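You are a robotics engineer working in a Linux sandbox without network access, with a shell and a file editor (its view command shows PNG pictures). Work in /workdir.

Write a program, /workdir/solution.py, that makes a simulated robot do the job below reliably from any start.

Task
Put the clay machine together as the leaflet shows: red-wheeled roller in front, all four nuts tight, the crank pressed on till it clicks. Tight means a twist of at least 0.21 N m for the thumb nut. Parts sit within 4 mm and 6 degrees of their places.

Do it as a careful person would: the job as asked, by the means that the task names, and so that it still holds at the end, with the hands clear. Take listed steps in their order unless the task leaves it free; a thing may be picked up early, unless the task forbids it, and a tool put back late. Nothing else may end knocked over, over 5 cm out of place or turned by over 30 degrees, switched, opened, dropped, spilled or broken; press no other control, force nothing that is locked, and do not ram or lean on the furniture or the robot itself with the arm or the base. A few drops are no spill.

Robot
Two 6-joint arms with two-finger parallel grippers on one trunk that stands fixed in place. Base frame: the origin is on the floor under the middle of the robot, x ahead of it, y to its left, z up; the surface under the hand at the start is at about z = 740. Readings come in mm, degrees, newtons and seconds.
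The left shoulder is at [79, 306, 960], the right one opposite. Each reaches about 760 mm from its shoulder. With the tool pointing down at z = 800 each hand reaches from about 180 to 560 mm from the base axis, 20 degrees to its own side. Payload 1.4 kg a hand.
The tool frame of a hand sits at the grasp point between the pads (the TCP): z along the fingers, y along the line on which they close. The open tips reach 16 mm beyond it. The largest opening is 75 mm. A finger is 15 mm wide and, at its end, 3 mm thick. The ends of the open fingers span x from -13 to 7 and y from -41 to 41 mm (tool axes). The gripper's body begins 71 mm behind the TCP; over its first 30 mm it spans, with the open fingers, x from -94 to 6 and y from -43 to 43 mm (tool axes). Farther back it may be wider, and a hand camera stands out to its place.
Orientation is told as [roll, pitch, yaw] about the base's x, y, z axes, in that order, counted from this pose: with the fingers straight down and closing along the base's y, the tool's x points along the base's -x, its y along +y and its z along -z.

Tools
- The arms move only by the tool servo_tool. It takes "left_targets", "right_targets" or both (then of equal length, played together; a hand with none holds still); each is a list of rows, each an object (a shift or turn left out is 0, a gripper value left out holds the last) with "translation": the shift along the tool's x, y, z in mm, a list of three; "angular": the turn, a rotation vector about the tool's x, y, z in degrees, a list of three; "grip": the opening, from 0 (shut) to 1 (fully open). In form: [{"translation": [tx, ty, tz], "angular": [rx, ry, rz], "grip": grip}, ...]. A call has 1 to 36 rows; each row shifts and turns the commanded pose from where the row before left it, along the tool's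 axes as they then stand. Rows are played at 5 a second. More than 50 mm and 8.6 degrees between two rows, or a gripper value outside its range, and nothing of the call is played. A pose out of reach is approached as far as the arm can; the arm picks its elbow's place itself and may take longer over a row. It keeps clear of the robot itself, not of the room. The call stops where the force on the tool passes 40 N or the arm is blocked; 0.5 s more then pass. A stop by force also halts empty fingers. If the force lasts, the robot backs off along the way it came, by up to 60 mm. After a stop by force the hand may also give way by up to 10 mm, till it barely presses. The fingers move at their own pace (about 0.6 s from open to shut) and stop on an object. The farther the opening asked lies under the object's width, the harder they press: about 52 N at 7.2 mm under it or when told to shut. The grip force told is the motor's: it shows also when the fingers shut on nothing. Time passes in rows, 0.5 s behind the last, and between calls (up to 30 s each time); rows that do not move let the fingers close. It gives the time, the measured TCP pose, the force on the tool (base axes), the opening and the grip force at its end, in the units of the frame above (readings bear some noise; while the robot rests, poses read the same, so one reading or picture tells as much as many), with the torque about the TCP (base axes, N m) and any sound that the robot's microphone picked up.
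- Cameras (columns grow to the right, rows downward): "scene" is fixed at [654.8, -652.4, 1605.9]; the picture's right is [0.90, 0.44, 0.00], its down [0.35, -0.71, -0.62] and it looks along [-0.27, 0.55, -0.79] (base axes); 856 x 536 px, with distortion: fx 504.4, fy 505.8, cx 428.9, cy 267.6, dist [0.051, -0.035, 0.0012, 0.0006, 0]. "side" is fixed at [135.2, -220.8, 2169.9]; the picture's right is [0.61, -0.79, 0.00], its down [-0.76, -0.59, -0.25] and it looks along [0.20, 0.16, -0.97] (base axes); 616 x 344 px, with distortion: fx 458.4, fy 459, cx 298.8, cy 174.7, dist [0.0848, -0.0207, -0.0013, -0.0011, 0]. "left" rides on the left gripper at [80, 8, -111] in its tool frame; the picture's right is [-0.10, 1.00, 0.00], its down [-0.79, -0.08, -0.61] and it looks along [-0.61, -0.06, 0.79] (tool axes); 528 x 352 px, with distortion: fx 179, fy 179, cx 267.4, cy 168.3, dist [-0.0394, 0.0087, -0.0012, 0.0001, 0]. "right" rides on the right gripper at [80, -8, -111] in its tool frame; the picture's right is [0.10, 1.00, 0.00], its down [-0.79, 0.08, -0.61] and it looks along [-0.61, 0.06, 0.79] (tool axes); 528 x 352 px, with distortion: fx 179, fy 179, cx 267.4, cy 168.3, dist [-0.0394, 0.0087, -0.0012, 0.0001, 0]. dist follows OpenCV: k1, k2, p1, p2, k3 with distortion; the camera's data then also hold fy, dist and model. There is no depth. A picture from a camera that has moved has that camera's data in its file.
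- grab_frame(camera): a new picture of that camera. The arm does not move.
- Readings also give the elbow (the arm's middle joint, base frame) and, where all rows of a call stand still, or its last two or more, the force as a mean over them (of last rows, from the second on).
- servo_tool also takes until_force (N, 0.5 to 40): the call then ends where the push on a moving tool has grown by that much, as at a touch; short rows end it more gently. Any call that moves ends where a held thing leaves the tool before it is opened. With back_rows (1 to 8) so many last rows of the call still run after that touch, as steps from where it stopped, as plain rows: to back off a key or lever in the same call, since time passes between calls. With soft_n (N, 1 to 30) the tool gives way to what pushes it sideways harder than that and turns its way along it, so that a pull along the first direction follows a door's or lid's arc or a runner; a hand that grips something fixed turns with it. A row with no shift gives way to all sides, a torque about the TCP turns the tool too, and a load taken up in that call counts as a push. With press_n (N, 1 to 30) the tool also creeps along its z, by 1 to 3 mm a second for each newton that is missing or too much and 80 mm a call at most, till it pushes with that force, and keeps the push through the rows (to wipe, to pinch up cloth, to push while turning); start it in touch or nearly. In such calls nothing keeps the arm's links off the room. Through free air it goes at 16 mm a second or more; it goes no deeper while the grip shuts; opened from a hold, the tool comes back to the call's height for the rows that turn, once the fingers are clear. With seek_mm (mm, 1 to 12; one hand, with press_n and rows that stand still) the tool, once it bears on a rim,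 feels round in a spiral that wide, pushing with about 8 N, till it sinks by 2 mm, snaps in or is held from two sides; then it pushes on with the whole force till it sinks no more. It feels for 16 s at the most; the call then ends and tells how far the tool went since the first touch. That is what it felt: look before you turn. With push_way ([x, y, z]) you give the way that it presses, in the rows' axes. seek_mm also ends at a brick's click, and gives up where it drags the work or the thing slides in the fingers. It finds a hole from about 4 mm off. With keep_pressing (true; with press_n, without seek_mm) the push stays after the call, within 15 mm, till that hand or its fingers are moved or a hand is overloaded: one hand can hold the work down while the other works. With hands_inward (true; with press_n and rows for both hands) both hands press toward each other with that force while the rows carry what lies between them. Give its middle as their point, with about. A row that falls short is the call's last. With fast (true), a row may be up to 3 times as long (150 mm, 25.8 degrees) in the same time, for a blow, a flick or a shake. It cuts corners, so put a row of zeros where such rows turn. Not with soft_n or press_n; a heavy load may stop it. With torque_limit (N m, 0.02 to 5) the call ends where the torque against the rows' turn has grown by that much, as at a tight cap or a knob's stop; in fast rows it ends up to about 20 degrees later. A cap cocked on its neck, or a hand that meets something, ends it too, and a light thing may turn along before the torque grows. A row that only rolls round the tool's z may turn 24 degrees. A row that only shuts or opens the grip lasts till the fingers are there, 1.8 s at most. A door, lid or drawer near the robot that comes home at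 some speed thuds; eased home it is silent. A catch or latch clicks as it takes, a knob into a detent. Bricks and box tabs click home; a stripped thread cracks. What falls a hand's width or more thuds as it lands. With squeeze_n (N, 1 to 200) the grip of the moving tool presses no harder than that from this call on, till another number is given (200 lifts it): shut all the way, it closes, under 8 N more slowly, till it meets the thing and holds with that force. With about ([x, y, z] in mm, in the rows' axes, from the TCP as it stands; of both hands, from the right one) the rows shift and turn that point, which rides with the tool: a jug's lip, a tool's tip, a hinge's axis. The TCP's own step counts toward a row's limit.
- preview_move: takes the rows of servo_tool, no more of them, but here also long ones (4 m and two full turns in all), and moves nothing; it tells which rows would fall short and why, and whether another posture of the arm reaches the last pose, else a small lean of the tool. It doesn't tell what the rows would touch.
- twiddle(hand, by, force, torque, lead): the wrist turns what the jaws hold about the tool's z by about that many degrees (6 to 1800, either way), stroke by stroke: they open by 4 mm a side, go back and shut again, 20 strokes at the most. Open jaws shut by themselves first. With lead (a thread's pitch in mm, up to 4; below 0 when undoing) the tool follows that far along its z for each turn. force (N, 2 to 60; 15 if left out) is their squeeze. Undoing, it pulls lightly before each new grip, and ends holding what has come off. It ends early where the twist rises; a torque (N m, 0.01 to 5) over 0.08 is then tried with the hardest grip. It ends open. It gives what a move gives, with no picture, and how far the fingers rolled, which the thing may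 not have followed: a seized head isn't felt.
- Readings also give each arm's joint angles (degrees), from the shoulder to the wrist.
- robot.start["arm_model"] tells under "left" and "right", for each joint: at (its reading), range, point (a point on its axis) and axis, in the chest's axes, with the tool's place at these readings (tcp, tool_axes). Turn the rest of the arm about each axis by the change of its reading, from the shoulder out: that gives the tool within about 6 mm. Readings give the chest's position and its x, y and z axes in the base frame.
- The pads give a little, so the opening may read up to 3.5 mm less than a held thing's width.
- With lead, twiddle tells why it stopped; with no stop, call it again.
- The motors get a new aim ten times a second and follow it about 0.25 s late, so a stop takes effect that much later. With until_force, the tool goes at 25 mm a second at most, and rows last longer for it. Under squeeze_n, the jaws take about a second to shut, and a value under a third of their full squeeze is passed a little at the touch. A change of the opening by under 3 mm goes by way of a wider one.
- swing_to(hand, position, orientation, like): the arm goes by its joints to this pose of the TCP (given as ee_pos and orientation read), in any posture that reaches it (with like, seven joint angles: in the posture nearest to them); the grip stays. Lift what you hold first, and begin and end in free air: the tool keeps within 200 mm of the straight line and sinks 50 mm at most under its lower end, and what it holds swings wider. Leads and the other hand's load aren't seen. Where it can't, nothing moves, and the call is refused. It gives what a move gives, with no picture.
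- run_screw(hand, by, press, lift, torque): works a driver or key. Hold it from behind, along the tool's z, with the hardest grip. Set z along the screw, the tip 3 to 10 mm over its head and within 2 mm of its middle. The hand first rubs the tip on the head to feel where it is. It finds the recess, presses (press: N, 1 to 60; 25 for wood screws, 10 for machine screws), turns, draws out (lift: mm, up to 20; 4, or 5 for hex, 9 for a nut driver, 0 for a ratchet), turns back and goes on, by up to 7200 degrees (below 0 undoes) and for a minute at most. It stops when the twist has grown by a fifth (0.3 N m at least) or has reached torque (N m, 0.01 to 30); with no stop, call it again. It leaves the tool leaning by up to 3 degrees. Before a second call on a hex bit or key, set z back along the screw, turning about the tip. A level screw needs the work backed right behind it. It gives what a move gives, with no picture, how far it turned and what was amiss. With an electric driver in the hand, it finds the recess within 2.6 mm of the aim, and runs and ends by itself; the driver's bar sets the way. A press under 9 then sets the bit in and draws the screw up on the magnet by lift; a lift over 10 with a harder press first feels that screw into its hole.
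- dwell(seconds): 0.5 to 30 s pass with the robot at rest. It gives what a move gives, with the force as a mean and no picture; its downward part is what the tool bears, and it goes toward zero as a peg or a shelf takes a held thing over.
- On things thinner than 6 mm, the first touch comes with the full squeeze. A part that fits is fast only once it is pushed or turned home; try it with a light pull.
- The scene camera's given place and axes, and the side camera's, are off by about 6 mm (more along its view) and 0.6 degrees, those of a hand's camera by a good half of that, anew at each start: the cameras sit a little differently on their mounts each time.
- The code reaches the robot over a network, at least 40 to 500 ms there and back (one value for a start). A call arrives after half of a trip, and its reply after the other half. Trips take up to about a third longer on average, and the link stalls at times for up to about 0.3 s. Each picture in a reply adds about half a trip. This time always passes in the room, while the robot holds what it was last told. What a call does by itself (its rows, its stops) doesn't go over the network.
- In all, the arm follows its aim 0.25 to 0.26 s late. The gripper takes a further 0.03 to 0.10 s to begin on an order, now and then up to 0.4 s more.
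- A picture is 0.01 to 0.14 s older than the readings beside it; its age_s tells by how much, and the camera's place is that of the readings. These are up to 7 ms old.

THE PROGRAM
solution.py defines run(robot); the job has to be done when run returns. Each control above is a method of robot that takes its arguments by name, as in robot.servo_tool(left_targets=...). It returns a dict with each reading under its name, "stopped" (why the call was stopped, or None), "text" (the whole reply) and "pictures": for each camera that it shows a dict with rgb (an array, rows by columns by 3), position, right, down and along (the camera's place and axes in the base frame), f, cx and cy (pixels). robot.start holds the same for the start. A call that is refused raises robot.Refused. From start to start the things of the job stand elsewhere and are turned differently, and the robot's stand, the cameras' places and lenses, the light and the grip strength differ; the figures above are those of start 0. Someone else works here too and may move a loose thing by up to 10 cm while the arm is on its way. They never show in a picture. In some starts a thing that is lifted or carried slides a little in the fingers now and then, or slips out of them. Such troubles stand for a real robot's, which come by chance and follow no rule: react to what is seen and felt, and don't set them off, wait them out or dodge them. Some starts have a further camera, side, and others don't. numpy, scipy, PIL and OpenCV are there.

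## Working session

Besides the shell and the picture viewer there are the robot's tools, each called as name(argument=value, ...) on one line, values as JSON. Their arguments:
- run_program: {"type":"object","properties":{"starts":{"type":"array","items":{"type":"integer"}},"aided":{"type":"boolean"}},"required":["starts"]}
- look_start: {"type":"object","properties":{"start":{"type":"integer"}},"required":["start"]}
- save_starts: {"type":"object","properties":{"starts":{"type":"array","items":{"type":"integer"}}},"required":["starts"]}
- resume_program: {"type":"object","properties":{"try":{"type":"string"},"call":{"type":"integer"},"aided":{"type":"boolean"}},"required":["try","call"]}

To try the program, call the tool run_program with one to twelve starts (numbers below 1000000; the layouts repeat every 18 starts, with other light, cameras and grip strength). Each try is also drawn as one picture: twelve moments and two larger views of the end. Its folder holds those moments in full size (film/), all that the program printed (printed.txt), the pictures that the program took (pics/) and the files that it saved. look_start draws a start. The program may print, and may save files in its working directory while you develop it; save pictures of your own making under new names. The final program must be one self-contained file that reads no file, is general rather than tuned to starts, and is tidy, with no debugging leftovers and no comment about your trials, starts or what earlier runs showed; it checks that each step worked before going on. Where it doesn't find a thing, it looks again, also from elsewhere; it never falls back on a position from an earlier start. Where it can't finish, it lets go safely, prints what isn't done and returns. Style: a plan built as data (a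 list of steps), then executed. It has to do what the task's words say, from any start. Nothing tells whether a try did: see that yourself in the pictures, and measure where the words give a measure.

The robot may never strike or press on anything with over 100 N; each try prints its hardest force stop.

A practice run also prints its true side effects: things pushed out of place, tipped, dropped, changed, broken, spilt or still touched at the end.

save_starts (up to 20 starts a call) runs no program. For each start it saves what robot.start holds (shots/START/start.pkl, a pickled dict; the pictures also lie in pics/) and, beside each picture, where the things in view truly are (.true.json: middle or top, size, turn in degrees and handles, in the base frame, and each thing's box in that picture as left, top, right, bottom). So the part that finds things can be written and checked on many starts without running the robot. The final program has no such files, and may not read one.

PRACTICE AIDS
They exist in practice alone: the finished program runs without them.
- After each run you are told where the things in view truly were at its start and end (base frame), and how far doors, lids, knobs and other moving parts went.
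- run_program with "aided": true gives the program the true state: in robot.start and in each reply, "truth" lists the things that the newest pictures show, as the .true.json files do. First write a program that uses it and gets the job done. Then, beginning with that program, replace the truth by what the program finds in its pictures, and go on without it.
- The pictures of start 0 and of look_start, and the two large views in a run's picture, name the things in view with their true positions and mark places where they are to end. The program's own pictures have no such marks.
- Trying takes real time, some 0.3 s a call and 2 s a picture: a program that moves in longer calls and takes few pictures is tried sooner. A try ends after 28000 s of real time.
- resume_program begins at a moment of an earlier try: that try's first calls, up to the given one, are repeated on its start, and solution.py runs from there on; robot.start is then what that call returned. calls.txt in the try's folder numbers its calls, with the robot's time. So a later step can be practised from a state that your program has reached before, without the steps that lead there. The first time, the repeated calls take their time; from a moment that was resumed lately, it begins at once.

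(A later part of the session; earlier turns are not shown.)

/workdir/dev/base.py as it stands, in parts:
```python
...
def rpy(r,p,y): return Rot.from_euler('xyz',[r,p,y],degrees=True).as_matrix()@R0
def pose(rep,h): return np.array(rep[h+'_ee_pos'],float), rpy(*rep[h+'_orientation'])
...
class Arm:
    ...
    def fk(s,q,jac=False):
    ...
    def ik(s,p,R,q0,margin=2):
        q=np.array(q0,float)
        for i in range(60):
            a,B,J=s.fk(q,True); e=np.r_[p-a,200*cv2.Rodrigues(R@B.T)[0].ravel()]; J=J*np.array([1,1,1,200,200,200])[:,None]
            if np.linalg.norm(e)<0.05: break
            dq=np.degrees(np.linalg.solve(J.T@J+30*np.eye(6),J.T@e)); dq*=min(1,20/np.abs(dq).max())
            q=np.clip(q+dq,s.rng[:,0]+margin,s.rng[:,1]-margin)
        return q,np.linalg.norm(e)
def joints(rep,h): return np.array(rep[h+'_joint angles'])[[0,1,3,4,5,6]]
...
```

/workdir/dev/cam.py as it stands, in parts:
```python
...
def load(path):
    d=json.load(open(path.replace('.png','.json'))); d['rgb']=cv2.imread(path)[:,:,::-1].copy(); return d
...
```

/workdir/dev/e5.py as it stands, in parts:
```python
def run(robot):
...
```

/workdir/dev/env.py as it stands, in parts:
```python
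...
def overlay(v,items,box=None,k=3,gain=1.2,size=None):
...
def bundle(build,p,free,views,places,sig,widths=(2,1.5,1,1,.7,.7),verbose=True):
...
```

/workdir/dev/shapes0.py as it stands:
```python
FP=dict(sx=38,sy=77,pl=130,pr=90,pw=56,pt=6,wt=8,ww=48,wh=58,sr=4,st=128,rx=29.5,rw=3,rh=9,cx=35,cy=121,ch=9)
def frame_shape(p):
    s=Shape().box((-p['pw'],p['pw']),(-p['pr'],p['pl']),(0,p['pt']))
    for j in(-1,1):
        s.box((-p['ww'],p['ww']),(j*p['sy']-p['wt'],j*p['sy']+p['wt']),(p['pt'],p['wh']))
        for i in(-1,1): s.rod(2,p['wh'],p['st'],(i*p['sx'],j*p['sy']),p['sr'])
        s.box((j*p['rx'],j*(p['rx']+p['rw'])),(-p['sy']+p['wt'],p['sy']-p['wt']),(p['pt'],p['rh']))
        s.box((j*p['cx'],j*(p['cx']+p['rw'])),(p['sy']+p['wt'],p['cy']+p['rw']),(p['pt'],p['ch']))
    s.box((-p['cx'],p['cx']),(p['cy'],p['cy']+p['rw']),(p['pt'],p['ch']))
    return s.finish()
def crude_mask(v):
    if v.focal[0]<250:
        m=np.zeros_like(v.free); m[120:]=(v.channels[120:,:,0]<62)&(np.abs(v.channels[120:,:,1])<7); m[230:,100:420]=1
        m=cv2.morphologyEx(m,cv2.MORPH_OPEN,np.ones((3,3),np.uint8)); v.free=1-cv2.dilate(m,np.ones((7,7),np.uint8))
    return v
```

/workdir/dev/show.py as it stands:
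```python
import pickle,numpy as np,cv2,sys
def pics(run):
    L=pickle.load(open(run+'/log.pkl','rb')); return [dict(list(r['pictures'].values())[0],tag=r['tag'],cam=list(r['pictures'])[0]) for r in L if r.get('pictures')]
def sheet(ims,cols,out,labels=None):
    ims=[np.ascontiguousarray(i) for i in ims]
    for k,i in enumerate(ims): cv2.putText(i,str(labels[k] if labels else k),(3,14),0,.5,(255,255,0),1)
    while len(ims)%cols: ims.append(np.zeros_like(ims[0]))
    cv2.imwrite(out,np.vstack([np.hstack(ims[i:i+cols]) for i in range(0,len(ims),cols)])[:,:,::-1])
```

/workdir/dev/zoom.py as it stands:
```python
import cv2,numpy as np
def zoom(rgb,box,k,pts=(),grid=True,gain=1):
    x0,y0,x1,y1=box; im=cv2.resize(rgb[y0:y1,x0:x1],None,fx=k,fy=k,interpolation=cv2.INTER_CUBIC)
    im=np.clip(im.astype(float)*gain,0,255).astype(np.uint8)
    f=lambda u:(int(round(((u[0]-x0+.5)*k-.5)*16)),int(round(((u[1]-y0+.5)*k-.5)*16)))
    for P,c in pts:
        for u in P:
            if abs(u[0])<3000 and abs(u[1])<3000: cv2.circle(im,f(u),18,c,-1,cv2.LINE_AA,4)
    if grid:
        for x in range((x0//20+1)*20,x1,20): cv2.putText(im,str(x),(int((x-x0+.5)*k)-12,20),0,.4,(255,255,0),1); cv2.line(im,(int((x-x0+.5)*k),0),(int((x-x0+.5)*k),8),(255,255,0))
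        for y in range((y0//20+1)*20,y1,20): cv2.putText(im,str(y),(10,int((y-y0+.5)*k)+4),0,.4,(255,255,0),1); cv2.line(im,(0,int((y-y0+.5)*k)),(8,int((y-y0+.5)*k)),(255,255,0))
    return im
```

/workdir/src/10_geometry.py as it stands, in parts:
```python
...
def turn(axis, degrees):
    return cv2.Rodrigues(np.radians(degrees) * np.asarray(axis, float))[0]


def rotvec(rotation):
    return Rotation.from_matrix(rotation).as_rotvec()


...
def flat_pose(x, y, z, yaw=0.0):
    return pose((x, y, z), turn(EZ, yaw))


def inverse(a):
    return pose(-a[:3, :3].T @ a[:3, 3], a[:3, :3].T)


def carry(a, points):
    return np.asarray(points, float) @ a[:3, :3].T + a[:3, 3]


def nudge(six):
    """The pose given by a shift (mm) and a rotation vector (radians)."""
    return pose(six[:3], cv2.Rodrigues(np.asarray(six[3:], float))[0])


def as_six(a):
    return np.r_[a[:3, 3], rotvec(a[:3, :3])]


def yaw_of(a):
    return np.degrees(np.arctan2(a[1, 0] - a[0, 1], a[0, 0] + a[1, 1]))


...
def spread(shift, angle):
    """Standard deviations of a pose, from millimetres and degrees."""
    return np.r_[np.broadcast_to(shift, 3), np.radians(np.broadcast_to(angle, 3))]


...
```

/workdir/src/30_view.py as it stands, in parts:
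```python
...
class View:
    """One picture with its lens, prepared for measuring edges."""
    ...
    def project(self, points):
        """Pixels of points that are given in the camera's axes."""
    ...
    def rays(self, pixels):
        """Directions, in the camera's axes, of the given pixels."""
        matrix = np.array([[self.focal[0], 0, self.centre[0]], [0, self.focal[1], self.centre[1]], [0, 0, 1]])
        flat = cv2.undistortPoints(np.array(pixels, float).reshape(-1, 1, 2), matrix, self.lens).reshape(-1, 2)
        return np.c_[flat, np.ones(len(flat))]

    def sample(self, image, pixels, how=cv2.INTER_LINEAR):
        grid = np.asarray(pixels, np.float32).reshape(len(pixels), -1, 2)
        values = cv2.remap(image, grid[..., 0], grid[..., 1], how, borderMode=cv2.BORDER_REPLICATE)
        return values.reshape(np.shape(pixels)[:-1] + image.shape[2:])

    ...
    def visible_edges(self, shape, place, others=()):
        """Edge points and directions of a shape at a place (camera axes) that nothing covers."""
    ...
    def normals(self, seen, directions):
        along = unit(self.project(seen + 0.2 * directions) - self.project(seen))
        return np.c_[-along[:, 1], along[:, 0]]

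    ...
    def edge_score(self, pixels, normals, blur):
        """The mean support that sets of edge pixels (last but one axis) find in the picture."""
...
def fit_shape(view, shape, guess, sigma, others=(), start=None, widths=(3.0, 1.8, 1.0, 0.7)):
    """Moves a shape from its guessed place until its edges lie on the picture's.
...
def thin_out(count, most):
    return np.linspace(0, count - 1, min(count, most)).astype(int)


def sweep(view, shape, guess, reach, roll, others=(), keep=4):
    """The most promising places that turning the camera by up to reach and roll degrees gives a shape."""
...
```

View /workdir/v/a.png

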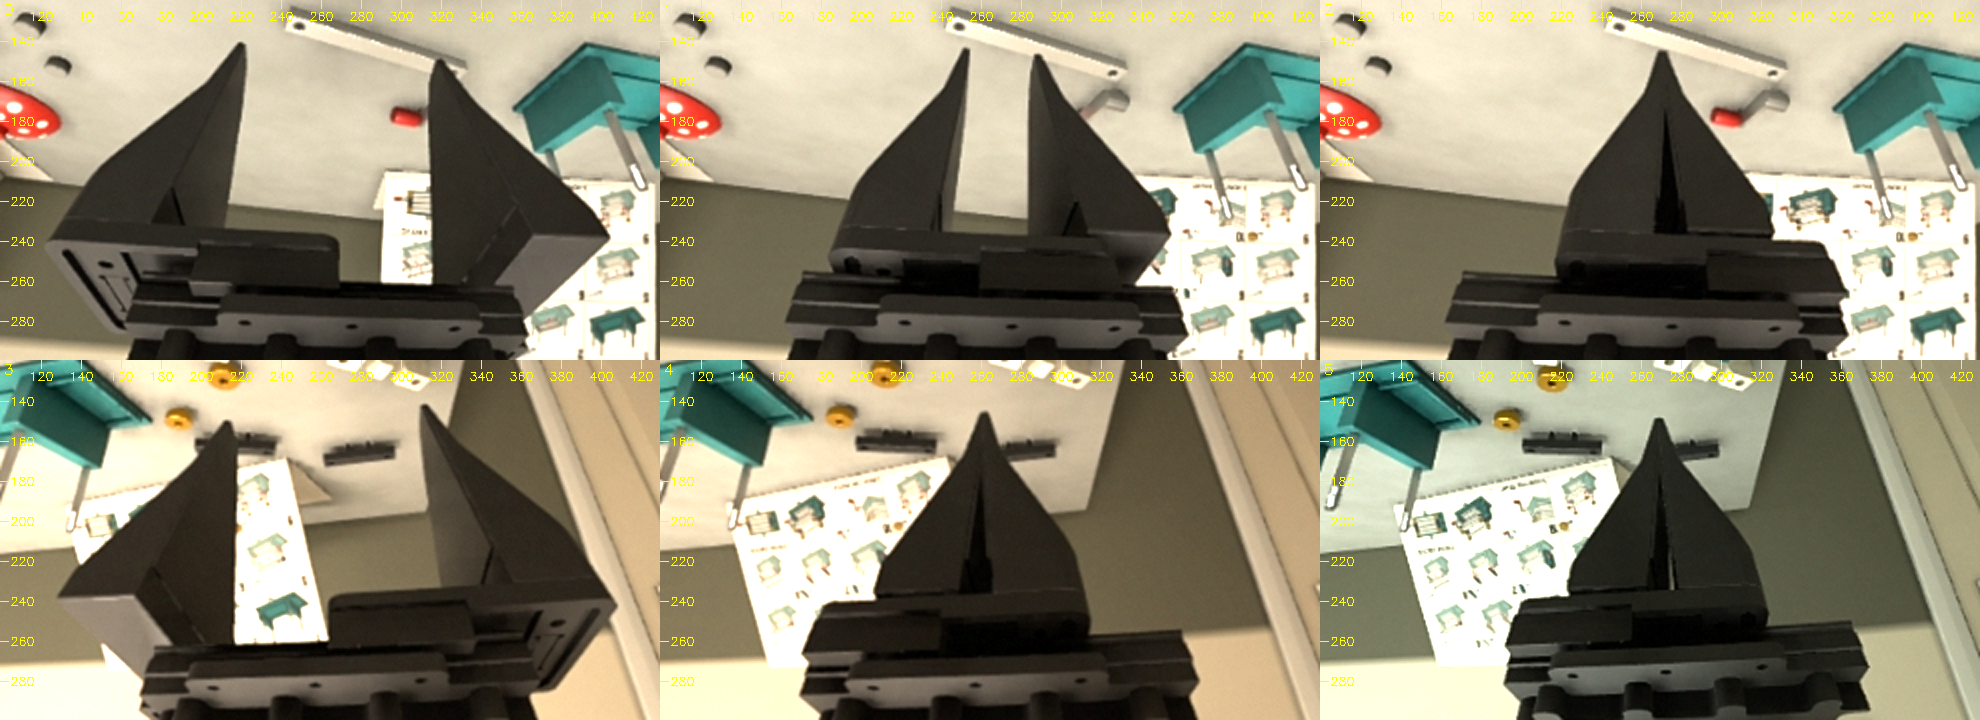

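```bash
cd /workdir; cat > dev/f3.py <<'E'
exec(open('/workdir/dev/env.py').read()); exec(open('dev/shapes0.py').read())
import base
for run in('runs/007_start16','runs/007_start34'):
  L=pickle.load(open(run+'/log.pkl','rb')); G={}
  for i,r in enumerate(L):
    if r['tag']=='finger':
        h=list(r['pictures'])[0]; v=View(r['pictures'][h]); p,R=base.pose(L[i-1],h); M=inverse(pose(p,R))@v.camera; G.setdefault(h,[]).append((v,M,L[i-1][h+'_width']))
  for h,g in G.items():
    print(h,g[0][1][:3,3],g[0][1][:3,:3].T.round(4).tolist())
    for phi in(29.5,30,31,32,34,36,39,42,46,50,54,57):
        rows=[]
        for v,M,w in g:
            t=np.linspace(-1,1,2001); d=np.c_[-np.sin(np.radians(phi))+0*t,t,np.cos(np.radians(phi))+0*t]
            px=v.project(d@M[:3,:3]); b=v.sample(v.channels[...,0].copy(),px); dark=b<(68 if phi<50 else 60)
            e=np.flatnonzero(np.diff(dark.astype(int))); e=t[e]
            ex=[]
            for s in(-1,1):
                rho=147-(phi-30)*2.3; c=(s*(w/2+1+(phi-30)*.4)-M[1,3])/rho; 
                k=np.flatnonzero(dark); k=k[np.argmin(abs(t[k]-c))] if len(k) else 0
                lo=e[e<t[k]].max() if (e<t[k]).any() else np.nan; hi=e[e>=t[k]].min() if (e>=t[k]).any() else np.nan
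                ex+=[lo,hi]
            rows.append([w]+ex)
        r=np.array(rows); o=(r[:,4]-r[:,1])/2; n=((r[:,3]-r[:,2])/2)[:3]
        if np.isnan(o).any(): continue
        a=np.polyfit(r[:,0]/2,o,1); b=np.polyfit(r[:3,0]/2,n,1)
        X=lambda rho:np.array([80-rho*np.sin(np.radians(phi)),-111+rho*np.cos(np.radians(phi))])
        if h=='right' or phi<33: print(phi,'outer',X(1/a[0]),round(a[1]/a[0],1),'inner',X(1/b[0]),round(b[1]/b[0],1),'yc',np.round(-(r[:,4]+r[:,1]).mean()/2/a[0],1))
E
python3 dev/f3.py 2>&1 | grep -v Warn
cat > dev/f4.py <<'E'
exec(open('/workdir/dev/env.py').read()); exec(open('dev/shapes0.py').read())
import base
FP.update(pr=91,pt=8,wt=8.7,ww=48.5,wh=60,st=129,rx=28.5,rw=4,rh=11,cx=34.5,cy=122,ch=12)
S=frame_shape(FP); run=sys.argv[1]
L=pickle.load(open(run+'/log.pkl','rb')); out=[]
for i,r in enumerate(L):
    if r['tag'] in('cal','rep') and r.get('pictures'):
        h=list(r['pictures'])[0]; v=crude_mask(View(r['pictures'][h])); best=None
        g=inverse(v.camera)@flat_pose(508,-5,740,-3)
        for st in sweep(v,S,g,12,6,keep=3):
            f=fit_shape(v,S,g,spread(40,10),start=st,widths=(5,3,3,2,1,.7))
            if best is None or f.score>best.score: best=f
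        out.append((i,h,best.place,best.covariance,best.score,best.count))
pickle.dump(out,open(run+'/fits.pkl','wb')); print(np.array([o[4] for o in out]))
E
(OMP_NUM_THREADS=1 python3 dev/f4.py runs/007_start16 & OMP_NUM_THREADS=1 python3 dev/f4.py runs/007_start34; wait)
```

```text
right [  80.35   -7.62 -110.95] [[0.0964, 0.9953, 0.0027], [-0.7862, 0.0779, -0.6131], [-0.6104, 0.057, 0.79]]
29.5 outer [ 60.18 -75.97] 0.3 inner [ 65.35 -85.11] -11.3 yc -16.4
30 outer [-79.45 165.18] 72.5 inner [-21.5  64.8] 15.7 yc -163.3
31 outer [11.78  2.54] 2.3 inner [8.1  8.67] 0.0 yc -8.7
32 outer [12.28 -2.63] 3.0 inner [5.39 8.4 ] 0.0 yc -8.8
34 outer [11.85 -9.96] 4.5 inner [-0.79  8.78] 0.2 yc -8.9
36 outer [ 11.88 -17.25] 5.8 inner [-4.43  5.21] 0.2 yc -9.0
39 outer [ 11.55 -26.47] 9.5 inner [-49.81  49.3 ] 7.2 yc -9.3
42 outer [ 12.25 -35.76] 12.7 inner [-15.02  -5.47] 0.4 yc -9.1
46 outer [ 12.42 -45.74] 16.8 inner [-20.99 -13.47] 0.9 yc -9.1
50 outer [ 13.15 -54.91] 20.0 inner [-25.76 -22.26] 1.3 yc -8.9
54 outer [ 11.44 -61.19] 23.9 inner [-31.69 -29.85] 2.0 yc -9.6
57 outer [-57.8  -21.51] 108.3 inner [-108.7    11.54] 13.4 yc 22.1
left [  80.89    7.01 -110.66] [[-0.0992, 0.9951, 0.0017], [-0.7864, -0.0773, -0.6129], [-0.6097, -0.0622, 0.7902]]
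29.5 outer [ 52.65 -62.67] 1.2 inner [ 59.43 -74.65] -14.1 yc -7.6
30 outer [ 45.22 -50.76] 6.2 inner [ 55.12 -67.9 ] -11.9 yc -9.8
31 outer [11.62  2.8 ] 2.2 inner [7.45 9.74] 0.4 yc 11.3
32 outer [12.17 -2.45] 3.0 inner [4.72 9.47] 0.3 yc 11.3
right [  80.36   -7.8  -111.01] [[0.0966, 0.9953, -0.0011], [-0.7871, 0.0757, -0.6122], [-0.6092, 0.06, 0.7907]]
29.5 outer [ 59.86 -75.4 ] -0.3 inner [ 64.81 -84.15] -10.7 yc -15.3
30 outer [ 58.92 -74.49] 0.1 inner [ 64.57 -84.27] -10.9 yc -16.1
31 outer [-5.51 31.31] 22.4 inner [-12.56  43.05] 9.8 yc -49.2
32 outer [ 3.67 11.15] 2.5 inner [-0.48 17.8 ] 0.2 yc -4.9
34 outer [4.11 1.51] 4.0 inner [-7.6  18.87] 0.4 yc -5.0
36 outer [  8.07 -12.  ] 4.7 inner [-11.78  15.33] 0.3 yc -5.3
39 outer [  2.27 -15.01] 10.5 inner [-37.22  33.76] 3.9 yc -6.2
42 outer [  4.2  -26.82] 12.9 inner [-23.19   3.61] 0.7 yc -5.1
46 outer [  4.9  -38.48] 17.3 inner [-29.25  -5.5 ] 1.0 yc -4.9
50 outer [  5.07 -48.13] 21.1 inner [-34.93 -14.56] 1.6 yc -4.8
54 outer [  3.85 -55.68] 23.9 inner [-40.64 -23.35] 2.2 yc -5.2
57 outer [-359.61  174.49] 332.2 inner [ 21.25 -72.84] -8.0 yc 88.3
left [  81.06    7.03 -110.64] [[-0.0982, 0.9952, -0.0011], [-0.7874, -0.0784, -0.6114], [-0.6086, -0.0592, 0.7913]]
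29.5 outer [ 26.06 -15.66] 24.2 inner [ 24250.52 -42832.25] -17654.7 yc -12.1
30 outer [ 23.77 -13.61] 24.9 inner [-8320.72 14439.47] 6031.8 yc -13.2
31 outer [ 49.89 -60.89] 2.0 inner [ 58.54 -75.29] -14.7 yc -9.1
32 outer [6.6  6.47] 2.2 inner [ 1.37 14.83] 0.0 yc 5.7
[0.66 0.47 0.62 0.62 0.68 0.63 0.63 0.62 0.62 0.64 0.6  0.63 0.64 0.62 0.61 0.65 0.64 0.61 0.62 0.61 0.61 0.62 0.61 0.62 0.59 0.32 0.6  0.63 0.67 0.62 0.6  0.61 0.63 0.62 0.59 0.58 0.6  0.65 0.62
 0.6  0.6  0.61 0.61 0.61 0.62 0.61 0.63 0.63 0.62 0.6  0.61 0.61 0.6  0.6  0.6  0.6 ]
[0.63 0.63 0.6  0.59 0.66 0.58 0.58 0.58 0.56 0.6  0.55 0.59 0.61 0.57 0.56 0.59 0.6  0.59 0.57 0.58 0.58 0.57 0.57 0.57 0.56 0.59 0.55 0.59 0.7  0.64 0.65 0.63 0.66 0.65 0.62 0.62 0.62 0.67 0.65
 0.64 0.63 0.63 0.64 0.65 0.64 0.63 0.66 0.67 0.67 0.63 0.64 0.64 0.63 0.64 0.64 0.64]
```

```bash
cd /workdir; cat > dev/f5.py <<'E'
exec(open('/workdir/dev/env.py').read())
import base
from scipy.optimize import least_squares
def grav(A,q):
    # rough link masses at joint points
    R=A.C.copy(); t=A.c.copy(); ax=[];P=[]
    for a,p,d in zip(A.ax,A.pt,np.radians(q-A.at)):
        ax.append(R@a);P.append(R@p+t); Q=cv2.Rodrigues(a*d)[0]; t=t+R@(p-Q@p); R=R@Q
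    tcp=R@A.tcp+t; Rt=R@A.R
    M=[(1,(P[1]+P[2])/2,1.3),(2,(P[2]+P[3])/2,1.0),(3,(P[3]+P[4])/2,.45),(4,P[5],.4),(5,tcp+Rt@[-35,0,-90],.65)]
    return np.array([sum(ax[j]@np.cross((c-P[j])/1000,[0,0,-9.81*m]) for k,c,m in M if k>=j) for j in range(6)])
for run in('runs/007_start16','runs/007_start34'):
  L=pickle.load(open(run+'/log.pkl','rb')); fits=pickle.load(open(run+'/fits.pkl','rb'))
  st=pickle.load(open('shots/16/start.pkl','rb'))
  D={}
  for h in('right','left'):
    A=base.Arm(st,h); D[h]=[]
    for i,hh,T,C,sc,n in fits:
        if hh!=h or sc<.5: continue
        r=L[i-1]; q,_=A.ik(*base.pose(r,h),base.joints(r,h),margin=0); qc,_=A.ik(*r['cmd'][h],q,margin=0)
        cam=View(L[i]['pictures'][h]).camera; M=inverse(pose(*A.fk(q)))@cam
        D[h].append((A,q,qc-q,grav(A,q),M,T,L[i]['tag']))
  for name,use in(('offs',(1,0,0,0)),('offs+grav',(1,1,0,0)),('offs+grav+play',(1,1,1,0)),('all+signgrav',(1,1,1,1))):
    def res(x,full=False):
        F=flat_pose(x[0],x[1],740+x[3],x[2]); out=[]
        for k,h in enumerate(D):
            y=x[4+30*k:34+30*k]
            for A,q,e,g,M,T,_ in D[h]:
                cam=pose(*A.fk(q+y[:6]+use[1]*y[6:12]*g+use[2]*y[12:18]*np.clip(e/[.4,1.2,1.2,1,.8,.9],-1,1)+use[3]*y[24:30]*np.tanh(g/.05)))@M@nudge(np.r_[y[18:21],np.radians(y[21:24])])
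                d=as_six(inverse(F)@cam@T); out.append(np.r_[d[:3],np.degrees(d[3:])])
        out=np.array(out)
        if full: return out
        return np.r_[(out*[1,1,1,4,4,4]).ravel(),x[3]/1,np.concatenate([x[4+30*k:34+30*k]/np.r_[[5]*6,[3]*6,[2]*6,[3]*3,[.4]*3,[1]*6] for k in(0,1)])]
    s=least_squares(res,np.r_[508,-5,-3,np.zeros(61)],max_nfev=8)
    print(name,s.x[:4],'rms',res(s.x,True).std(0))
    if use[1]:
        for k in(0,1): y=s.x[4+30*k:34+30*k]; print('  off',y[:6],'grav',y[6:12],'play',y[12:18],'cam',y[18:24],'sg',y[24:] if use[3] else '')
print(np.array([d[3] for d in D['left']])[::4])
E
time python3 dev/f5.py
```

```text
offs [506.7  -33.06  -3.27   1.91] rms [2.72 2.84 2.97 0.45 0.37 0.19]
offs+grav [508.12 -33.03  -3.09   0.12] rms [2.34 2.21 2.58 0.32 0.31 0.18]
  off [ -3.03  -0.7  -21.67   7.78   0.24  -6.8 ] grav [ 0.    0.13  3.62 -1.    1.02  3.33] play [-0. -0. -0.  0.  0. -0.] cam [-2.18 -3.07  4.03 -0.14  0.76  0.64] sg 
  off [ 1.97  0.08 -1.89 -2.18 -2.11 -4.43] grav [ 0.    0.01  0.24  0.23  0.74 -1.24] play [ 0. -0.  0.  0.  0.  0.] cam [ 4.25  2.99 -1.13  0.2   0.29  0.05] sg 
offs+grav+play [509.76 -32.34  -3.05   0.1 ] rms [2.09 2.02 2.48 0.3  0.29 0.17]
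  off [ -3.02  -0.14 -22.98   7.78   0.27  -6.56] grav [ 0.    0.11  3.81 -1.06  1.23  2.95] play [-0.16  0.04  0.17  0.15  0.01 -0.44] cam [-2.29 -1.94  3.83 -0.17  0.8   0.67] sg 
  off [ 1.87  0.17 -2.07 -2.06 -2.1  -4.42] grav [ 0.    0.01  0.22  0.1   0.44 -2.14] play [-0.22 -0.03  0.04 -0.02 -0.09 -0.16] cam [ 4.44  3.25 -0.82  0.24  0.28  0.02] sg 
all+signgrav [509.5  -31.56  -3.     0.14] rms [2.07 2.01 2.47 0.3  0.29 0.18]
  off [ -2.93  -0.07 -22.12   7.5    0.26  -6.5 ] grav [-0.    0.1   3.8  -1.05  0.98  0.16] play [-0.16  0.04  0.17  0.15  0.01 -0.45] cam [-2.22 -1.97  3.86 -0.16  0.79  0.66] sg [ 0.   -0.   -0.88  0.3   0.04  0.47]
  off [ 1.8  -0.09 -1.64 -1.89 -2.11 -4.46] grav [-0.    0.02  0.19  0.14 -0.55 -0.14] play [-0.22 -0.04  0.04 -0.02 -0.11 -0.16] cam [ 4.38  3.07 -0.79  0.22  0.27  0.02] sg [-0.   -0.   -0.07 -0.21  0.19 -0.29]
offs [513.7  -19.46  -2.21   4.52] rms [4.38 3.71 4.96 0.67 0.77 0.24]
offs+grav [508.98 -26.47  -2.71   4.07] rms [3.54 3.22 4.88 0.49 0.66 0.23]
  off [-2.07 -0.71 15.02  6.47  0.43 -6.08] grav [ 0.    0.25 -3.87  7.79  2.77  1.38] play [-0. -0. -0.  0.  0. -0.] cam [  0.53 -11.85  -2.39  -0.56   0.39   0.25] sg 
  off [ 1.36 -0.8  -0.93 -1.95 -2.15 -5.  ] grav [-0.    0.03  0.13  0.2   0.76 -0.25] play [-0.  0.  0.  0. -0. -0.] cam [-1.82  1.8  -9.06  0.    0.18  0.2 ] sg 
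offs+grav+play [511.22 -26.85  -2.69   2.97] rms [3.55 2.78 4.7  0.44 0.61 0.21]
  off [-2.19  0.26 13.02  5.34  0.45 -5.91] grav [-0.    0.18 -3.33  7.5   2.23  0.57] play [-0.22  0.27  0.66  0.63 -0.04 -0.56] cam [ 0.3  -7.3  -4.7  -0.48  0.47  0.3 ] sg 
  off [ 1.28 -0.45 -1.51 -1.87 -2.14 -4.95] grav [-0.    0.03  0.16  0.06  0.55 -1.42] play [-0.22 -0.06  0.02 -0.04 -0.1  -0.16] cam [-1.73  2.02 -8.31  0.02  0.16  0.2 ] sg 
all+signgrav [510.9  -25.63  -2.61   2.98] rms [3.54 2.73 4.69 0.44 0.61 0.21]
  off [-2.06  0.37 12.72  5.12  0.43 -5.86] grav [ 0.    0.17 -3.39  7.52  0.98 -0.07] play [-0.22  0.27  0.65  0.62 -0.06 -0.57] cam [ 0.35 -7.23 -4.72 -0.45  0.44  0.28] sg [0.   0.01 0.51 0.21 0.2  0.09]
  off [ 1.18 -0.79 -0.96 -1.63 -2.15 -4.99] grav [ 0.    0.05  0.12  0.1  -0.78 -0.07] play [-0.23 -0.06  0.02 -0.04 -0.13 -0.16] cam [-1.81  1.71 -8.25  0.    0.14  0.19] sg [ 0.   -0.03 -0.04 -0.29  0.25 -0.17]
[[ 0.   10.21  5.19  0.25  0.32 -0.01]
 [ 0.    9.74  5.68  0.84 -0.01  0.01]
 [ 0.   11.37  5.13  0.29  0.02 -0.  ]
 [ 0.   11.71  5.36  0.5   0.15 -0.01]
 [ 0.   11.99  5.16  0.38  0.09 -0.01]
 [ 0.    9.37  5.24  0.29  0.09 -0.01]
 [ 0.    8.44  5.47  0.72 -0.13 -0.02]]
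real	1m56.588s
user	1m58.953s
sys	0m0.753s
```

```bash
cd /workdir; cat > dev/f6.py <<'E'
exec(open('/workdir/dev/env.py').read())
import base
exec(open('dev/f5.py').read().split('for run in')[0].split('import least_squares')[1])
def chain(A,q):
    R=A.C.copy(); t=A.c.copy(); ax=[];P=[]
    for a,p,d in zip(A.ax,A.pt,np.radians(q-A.at)):
        ax.append(R@a);P.append(R@p+t); Q=cv2.Rodrigues(a*d)[0]; t=t+R@(p-Q@p); R=R@Q
        yield ax[-1],P[-1],R
st=pickle.load(open('shots/16/start.pkl','rb'))
for run in('runs/007_start16','runs/007_start34'):
  L=pickle.load(open(run+'/log.pkl','rb')); fits=pickle.load(open(run+'/fits.pkl','rb'))
  for h in('right','left'):
    A=base.Arm(st,h); D=[]
    for i,hh,T,C,sc,n in fits:
        if hh!=h or sc<.5: continue
        r=L[i-1]; q,_=A.ik(*base.pose(r,h),base.joints(r,h),margin=0); qc,_=A.ik(*r['cmd'][h],q,margin=0)
        cam=View(L[i]['pictures'][h]).camera; M=inverse(pose(*A.fk(q)))@cam
        D.append((q,qc-q,grav(A,q),M,T,C,L[i]['tag']))
    for name,sg in(('offs',dict()),('off+play',dict(play=1)),('off+play+scale',dict(play=1,scale=1)),('off+play+grav',dict(play=1,grav=1)),('+geom',dict(play=1,grav=1,geom=1)),('+scale',dict(play=1,grav=1,geom=1,scale=1))):
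        sig=np.r_[[30,30,3,.01,.01,5],[4]*6,[.5*sg.get('grav',1e-4)]*6,[.5*sg.get('play',1e-4)]*6,[.03*sg.get('scale',1e-4)]*6,[2.5]*3,[.4]*3,[3*sg.get('geom',1e-4)]*18,[.5*sg.get('geom',1e-4)]*18]
        x=np.zeros(len(sig)); w=np.ones(len(D))
        for it in range(6):
            F=flat_pose(509,-30,740,-3)@nudge(np.r_[x[:3],np.radians(x[3:6])]); JJ=[];rr=[]
            for q,e,g,M,T,C,_ in D:
                s=np.clip(e/[.4,1.2,1.2,1,.8,.9],-1,1); qt=q+x[6:12]+x[12:18]*g+x[18:24]*s+x[24:30]*(q-A.at)
                cam=pose(*A.fk(qt))@M@nudge(np.r_[x[30:33],np.radians(x[33:36])]); W=cam@T; o=W[:3,3]
                tw=lambda a,p:np.r_[np.cross(a,o-p)*np.pi/180,a]
                ch=list(chain(A,qt)); Jq=np.array([tw(a,p) for a,p,R in ch]).T
                Jg=np.array([np.r_[R[:,k],0,0,0] for a,p,R in ch for k in range(3)]+[tw(R[:,k],p) for a,p,R in ch for k in range(3)]).T
                J=np.c_[-np.eye(6),Jq,Jq*g,Jq*s,Jq*(q-A.at),np.r_[cam[:3,:3],np.zeros((3,3))],np.array([tw(cam[:3,k],cam[:3,3]) for k in range(3)]).T,Jg]
                r=np.r_[o-F[:3,3],np.degrees(rotvec(W[:3,:3]@F[:3,:3].T))]+Jg@x[36:]
                JJ.append(J);rr.append(r)
            rr=np.array(rr); sc=np.array([1,1,1,4,4,4.]); w=1/(1+((rr*sc)**2).sum(1)/36) if it>1 else w
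            Jw=np.vstack([j*sc[:,None]*np.sqrt(k) for j,k in zip(JJ,w)]); rw=(rr*sc*np.sqrt(w)[:,None]).ravel()
            x-=np.linalg.solve(Jw.T@Jw+np.diag(1/sig**2),Jw.T@rw+x/sig**2)
        print(run[-2:],h,'%-15s'%name,'med',1.48*np.median(abs(rr),0),'max',abs(rr).max(0)[:3])
        if name in('off+play+grav','off+play+scale'): print('    F',x[:6],'off',x[6:12],'grav',x[12:18],'play',x[18:24],'scale%',100*x[24:30],'cam',x[30:36])
E
time python3 dev/f6.py
```

```text
16 right offs            med [1.11 1.16 1.79 0.23 0.19 0.2 ] max [20.07 20.69 22.16]
16 right off+play        med [0.89 0.6  0.7  0.18 0.08 0.1 ] max [20.21 21.35 23.12]
16 right off+play+scale  med [0.64 0.51 0.49 0.18 0.08 0.08] max [20.79 21.7  23.44]
    F [-8.85  6.08  1.61 -0.    0.    0.29] off [-1.78 -0.19 -0.32  6.4  -0.15 -5.92] grav [0. 0. 0. 0. 0. 0.] play [-0.22 -0.14 -0.01  0.   -0.09 -0.11] scale% [ 0.75  1.29  0.84  0.11 -0.44  0.04] cam [-1.84 -0.07  1.55 -0.03  0.24  0.25]
16 right off+play+grav   med [0.8  0.53 0.59 0.19 0.1  0.09] max [19.99 21.1  22.91]
    F [-7.35  6.72 -0.73 -0.   -0.    0.31] off [-1.75  0.5  -1.19  5.79 -0.14 -5.96] grav [0.   0.01 0.15 0.01 0.5  0.01] play [-0.2  -0.14  0.02  0.02 -0.07 -0.14] scale% [ 0. -0.  0. -0. -0. -0.] cam [-1.73  0.64  0.96 -0.01  0.28  0.26]
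16 right +geom           med [0.64 0.5  0.49 0.13 0.09 0.09] max [20.38 20.17 23.02]
16 right +scale          med [0.52 0.44 0.4  0.11 0.08 0.09] max [20.23 20.13 23.04]
16 left offs            med [1.12 1.28 0.9  0.3  0.19 0.23] max [1.96 2.77 2.15]
16 left off+play        med [0.75 0.86 0.82 0.18 0.14 0.12] max [2.62 1.72 1.45]
16 left off+play+scale  med [0.54 0.53 0.62 0.12 0.14 0.15] max [1.89 1.07 1.11]
    F [ 1.66  0.66 -2.01 -0.    0.    0.6 ] off [ 0.64 -0.45 -0.65 -1.77 -2.14 -4.34] grav [ 0.  0.  0.  0. -0. -0.] play [-0.23 -0.04  0.02 -0.01 -0.11 -0.09] scale% [ 1.39  1.33  0.66 -0.62 -0.41  0.16] cam [ 3.65 -0.37  1.71  0.14  0.36  0.08]
16 left off+play+grav   med [0.69 0.7  0.63 0.14 0.14 0.1 ] max [2.21 1.87 1.34]
    F [ 6.58  0.66 -7.18 -0.   -0.    0.79] off [ 1.28  1.31 -2.48 -2.78 -2.11 -4.23] grav [ 0.   -0.03  0.3   0.07  0.36 -0.07] play [-0.22 -0.04  0.03 -0.01 -0.1  -0.15] scale% [ 0. -0.  0. -0. -0.  0.] cam [3.95 1.43 0.48 0.22 0.36 0.06]
16 left +geom           med [0.47 0.51 0.6  0.08 0.1  0.07] max [1.43 1.01 0.94]
16 left +scale          med [0.47 0.47 0.48 0.09 0.1  0.06] max [1.31 0.86 0.78]
34 right offs            med [1.35 1.1  1.82 0.24 0.22 0.23] max [34.98 26.82 40.01]
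34 right off+play        med [0.99 0.64 0.91 0.17 0.15 0.11] max [35.37 24.03 39.97]
34 right off+play+scale  med [0.69 0.32 0.66 0.13 0.14 0.08] max [36.03 24.46 39.59]
    F [-8.65  5.95  1.35 -0.    0.    0.38] off [-1.8  -0.46 -0.51  6.65  0.01 -5.61] grav [ 0.  0.  0.  0. -0.  0.] play [-0.24 -0.14 -0.02  0.01 -0.12 -0.19] scale% [ 1.2   1.4   0.67 -0.41 -0.84  0.14] cam [ 2.81 -2.1  -8.95 -0.05  0.22 -0.09]
34 right off+play+grav   med [1.05 0.74 0.78 0.14 0.13 0.07] max [35.52 23.74 40.15]
    F [-5.88  7.17 -2.04 -0.   -0.    0.38] off [-1.75  0.64 -1.6   5.85  0.02 -5.69] grav [ 0.    0.01  0.17  0.19  0.77 -0.01] play [-0.21 -0.15  0.    0.01 -0.1  -0.2 ] scale% [ 0. -0.  0. -0. -0. -0.] cam [  2.85  -0.91 -10.08   0.     0.25  -0.07]
34 right +geom           med [0.55 0.55 0.49 0.16 0.14 0.08] max [36.08 24.19 40.14]
34 right +scale          med [0.48 0.59 0.54 0.15 0.13 0.05] max [35.76 24.08 40.02]
34 left offs            med [1.2  1.34 1.11 0.2  0.17 0.19] max [2.04 3.26 2.34]
34 left off+play        med [0.84 1.   0.77 0.11 0.11 0.11] max [1.65 1.72 1.69]
34 left off+play+scale  med [0.74 0.4  0.77 0.07 0.11 0.11] max [1.28 0.92 1.48]
    F [ 1.8   0.64 -2.7  -0.    0.    0.61] off [ 0.66 -0.36 -0.55 -1.97 -2.18 -4.58] grav [ 0.  0.  0.  0. -0. -0.] play [-0.22 -0.05  0.02  0.   -0.13 -0.11] scale% [ 1.3   1.13  0.61 -0.59 -0.47  0.13] cam [-2.46 -2.28 -5.1  -0.06  0.22  0.38]
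34 left off+play+grav   med [0.94 0.82 0.64 0.09 0.12 0.08] max [1.52 1.49 1.54]
    F [ 6.42  0.63 -7.74 -0.    0.    0.79] off [ 1.25  1.36 -2.31 -2.92 -2.15 -4.48] grav [ 0.   -0.03  0.29  0.05  0.44 -0.04] play [-0.21 -0.06  0.02 -0.   -0.11 -0.17] scale% [ 0. -0.  0. -0. -0. -0.] cam [-2.15 -0.67 -6.18  0.02  0.22  0.36]
34 left +geom           med [0.68 0.37 0.56 0.07 0.06 0.08] max [1.24 0.87 1.05]
34 left +scale          med [0.75 0.36 0.48 0.07 0.08 0.07] max [1.3  0.85 0.76]
real	0m18.679s
user	0m31.403s
sys	0m0.569s
```

```bash
cd /workdir
cat > dev/f7.py <<'E'
exec(open('/workdir/dev/env.py').read()); exec(open('dev/shapes0.py').read())
FP.update(pr=91,pt=8,wt=8.7,ww=48.5,wh=60,st=129,rx=28.5,rw=4,rh=11,cx=34.5,cy=122,ch=12)
S=frame_shape(FP)
def table_search(v,shape,c,reach,yaws,keep=3):
    back=inverse(v.camera); step=2.2*carry(back,[c])[0,2]/v.focal[0]
    a=np.arange(-np.ceil(reach/step),np.ceil(reach/step)+1)*step; grid=np.stack(np.meshgrid(a,a,[0]),-1).reshape(-1,3); out=[]
    for yaw in yaws:
        T=back@flat_pose(*c,yaw); P,D=v.visible_edges(shape,T)
        if len(P)<12: continue
        k=thin_out(len(P),120); seen=carry(T,P[k])
        sc=v.edge_score(v.project(seen+(grid@back[:3,:3].T)[:,None]),v.normals(seen,D[k]@T[:3,:3].T),2.0)
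        out.append((sc.max(),flat_pose(*(c+grid[sc.argmax()]),yaw)))
    return [t for s,t in sorted(out,key=lambda a:-a[0])[:keep]]
R={}
for s in range(18):
    st=pickle.load(open(f'shots/{s}/start.pkl','rb')); row=[]
    for cam in('scene','side'):
        v=View(st['pictures'][cam]); c=v.rgb.astype(float); m=((c[...,1]-c[...,0])>0.22*c[...,1]+3)&(c[...,2]>.7*c[...,1])&(c[...,2]<1.25*c[...,1])
        n,lab,stt,cen=cv2.connectedComponentsWithStats(cv2.morphologyEx(m.astype(np.uint8),cv2.MORPH_CLOSE,np.ones((3,3)))); best=None
        for k in 1+np.argsort(-stt[1:,4])[:2]:
            d=v.rays(cen[k])[0]@v.camera[:3,:3].T; p=v.camera[:3,3]+d*(765-v.camera[2,3])/d[2]; p[2]=740
            if np.hypot(*p[:2])>800: continue
            for g in table_search(v,S,p,45,np.arange(-25,70,5),2):
                f=fit_shape(v,S,inverse(v.camera)@g,spread([20,20,1],[.3,.3,10]))
                if best is None or f.score>best.score: best=f
        if best: W=v.camera@best.place; row.append((round(best.score,2),W[0,3].round(),W[1,3].round(),round(yaw_of(W),1)))
    print(s,np.array(row).tolist()); R[s]=[float(x) for x in max(row)[1:]]
json.dump(R,open('dev/frames.json','w'))
E
time python3 dev/f7.py
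```

```text
0 [[0.54, 548.0, -103.0, 0.0], [0.55, 554.0, -117.0, 0.4]]
1 [[0.54, 570.0, -118.0, 0.6], [0.53, 564.0, -107.0, 0.5]]
2 [[0.48, 510.0, -14.0, -0.1], [0.59, 510.0, -11.0, -0.0]]
3 [[0.45, 399.0, 459.0, 45.2], [0.55, 399.0, 455.0, 44.8]]
4 [[0.53, 512.0, 54.0, 0.1], [0.23, 566.0, 4.0, -5.9]]
5 [[0.57, 579.0, -2.0, -0.7]]
6 [[0.38, 503.0, -108.0, 0.3], [0.42, 503.0, -112.0, -0.1]]
7 [[0.47, 518.0, -17.0, -0.3], [0.51, 507.0, 0.0, 0.2]]
8 [[0.52, 551.0, -95.0, 0.1], [0.52, 565.0, -108.0, 0.1]]
9 [[0.53, 567.0, -144.0, -0.4], [0.53, 557.0, -165.0, -0.2]]
10 [[0.49, 506.0, 37.0, -1.0], [0.52, 512.0, 37.0, -0.1]]
11 [[0.53, 514.0, 137.0, 0.5], [0.4, 507.0, 123.0, -0.2]]
12 [[0.47, 565.0, -10.0, -0.2], [0.56, 552.0, 6.0, -0.2]]
13 [[0.45, 520.0, -47.0, 2.2], [0.48, 501.0, -62.0, 0.0]]
14 [[0.64, 493.0, -79.0, 0.3], [0.53, 497.0, -58.0, -0.2]]
15 [[0.35, 510.0, 43.0, -0.3], [0.58, 497.0, 33.0, 0.0]]
16 [[0.53, 511.0, -16.0, -0.0], [0.6, 517.0, -16.0, 0.5]]
17 [[0.61, 561.0, -53.0, 0.1], [0.59, 557.0, -61.0, 0.3]]
real	0m55.549s
user	0m53.428s
sys	0m1.375s
```

```bash
cd /workdir; cat > dev/r1.py <<'E'
exec(open('/workdir/dev/env.py').read())
import base
st=pickle.load(open('shots/16/start.pkl','rb')); A=base.Arm(st,'right')
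for z in(862,748):
  for D in(480,520,560,585,606,630):
    row=[]
    for th in(0,10,20,25,30,35,40,45,50):
        ok=[]; q=np.array([0,50,50,60,90,0.])
        for psi in range(0,125,5):
            R=turn(EZ,psi)@base.rpy(0,-th,0); p=np.array([60+D,-300,z])-R@[2,0,7]
            q,e=A.ik(p,R,q,margin=3)
            if e<.5 and q[2]>=14: ok.append(psi)
        row.append('%d:%s'%(th,'%d-%d'%(ok[0],ok[-1]) if ok else '-'))
    print(z,D,' '.join(row))
print(A.at,A.rng.tolist()); print(A.pt)
E
python3 dev/r1.py
```

```text
862 480 0:55-120 10:0-115 20:0-105 25:0-100 30:0-95 35:0-90 40:0-90 45:0-85 50:0-85
862 520 0:110-115 10:- 20:0-75 25:0-75 30:0-80 35:0-80 40:0-80 45:0-80 50:0-80
862 560 0:- 10:- 20:- 25:0-40 30:0-55 35:0-60 40:0-65 45:0-65 50:0-70
862 585 0:- 10:- 20:- 25:- 30:0-30 35:0-45 40:0-55 45:0-60 50:0-60
862 606 0:- 10:- 20:- 25:- 30:- 35:0-30 40:0-40 45:0-50 50:0-55
862 630 0:- 10:- 20:- 25:- 30:- 35:- 40:0-25 45:0-40 50:0-45
748 480 0:0-120 10:0-115 20:0-110 25:0-105 30:0-105 35:0-100 40:0-100 45:0-95 50:0-90
748 520 0:- 10:0-115 20:0-105 25:0-100 30:0-95 35:0-90 40:0-90 45:0-85 50:0-85
748 560 0:- 10:- 20:0-50 25:0-60 30:0-70 35:0-70 40:0-70 45:0-70 50:0-75
748 585 0:- 10:- 20:- 25:0-35 30:0-50 35:0-55 40:0-60 45:0-65 50:0-65
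748 606 0:- 10:- 20:- 25:- 30:0-30 35:0-45 40:0-50 45:0-55 50:0-60
748 630 0:- 10:- 20:- 25:- 30:- 35:0-25 40:0-35 45:0-45 50:0-50
[22.99  2.68 94.73 82.61 89.17 22.51] [[-148.0, 173.0], [-88.0, 118.0], [2.0, 175.0], [-88.0, 88.0], [2.0, 178.0], [-118.0, 118.0]]
[[  60.  -300.   -40.9]
 [  78.4 -292.2    0. ]
 [  89.8 -287.3  263.7]
 [ 320.5 -189.4  291.6]
 [ 356.9 -174.   217.6]
 [ 320.3 -189.   182.3]]
```

```bash
cd /workdir
cat > dev/r2.py <<'E'
exec(open('/workdir/dev/env.py').read())
import base
st=pickle.load(open('shots/16/start.pkl','rb')); A=base.Arm(st,'right')
for name,dx,z in(('pan',0,765),('panwall',-27,768),('idle',14,830),('rear bar',38,878)):
  for fx,fy in((577,-2),(567,-112),(510,-14)):
    row=[]
    for off in(0,-40):
      for th in(0,15,30,40,50):
        q=np.array([20,50,50,60,90,-60.])
        for rho in range(0,45,2):
            R=turn(EY,-rho)@turn(EZ,90)@base.rpy(0,-th,0); p=np.array([fx+dx,fy+off,z])-R@[2,0,7]
            q,e=A.ik(p,R,q,margin=3); q[2]=max(q[2],8)
            if e<.5 and q[2]>=12: break
        row.append('%d:%d'%(th,rho))
      row.append('|')
    print(name,fx,fy,' '.join(row))
E
python3 dev/r2.py; python3 -c "
exec(open('dev/env.py').read())
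ims=[]
for s,c,h in((1,'scene','right'),(11,'scene','right'),(6,'scene','left'),(9,'scene','right'),(13,'scene','left'),(7,'side','right')):
    st=pickle.load(open(f'shots/{s}/start.pkl','rb')); v=View(st['pictures'][c]); import base; T=inverse(v.camera)@pose(*base.pose(st,h))
    k=np.array([[0,0,0],[80,0,-111],[-94,43,-71],[-94,-43,-71],[6,43,-71],[6,-43,-71],[-44,0,-101],[-44,0,-166],[-44,0,-240]]); u=v.project(carry(T,k)); c0=np.clip(u.mean(0).astype(int)-100,0,v.size-200)
    ims.append(zoom(v.rgb,(*c0,*(c0+200)),3,[(u,(255,0,255))],grid=False,gain=2))
sheet(ims,3,'v/a.png')"
```

```text
pan 577 -2 0:44 15:14 30:6 40:44 50:0 | 0:18 15:44 30:44 40:0 50:0 |
pan 567 -112 0:44 15:44 30:0 40:0 50:0 | 0:44 15:0 30:0 40:0 50:0 |
pan 510 -14 0:8 15:0 30:0 40:0 50:0 | 0:44 15:0 30:0 40:0 50:0 |
panwall 577 -2 0:44 15:8 30:0 40:0 50:0 | 0:44 15:4 30:0 40:0 50:0 |
panwall 567 -112 0:44 15:0 30:0 40:0 50:0 | 0:0 15:0 30:0 40:0 50:0 |
panwall 510 -14 0:44 15:0 30:0 40:0 50:0 | 0:0 15:0 30:0 40:0 50:0 |
idle 577 -2 0:44 15:20 30:44 40:8 50:44 | 0:44 15:44 30:8 40:4 50:44 |
idle 567 -112 0:44 15:6 30:2 40:0 50:0 | 0:8 15:44 30:0 40:0 50:0 |
idle 510 -14 0:44 15:4 30:0 40:0 50:0 | 0:44 15:0 30:0 40:0 50:0 |
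rear bar 577 -2 0:44 15:44 30:44 40:16 50:44 | 0:32 15:44 30:44 40:44 50:10 |
rear bar 567 -112 0:44 15:44 30:10 40:8 50:44 | 0:44 15:44 30:44 40:8 50:44 |
rear bar 510 -14 0:44 15:44 30:44 40:0 50:0 | 0:44 15:44 30:44 40:0 50:0 |
```

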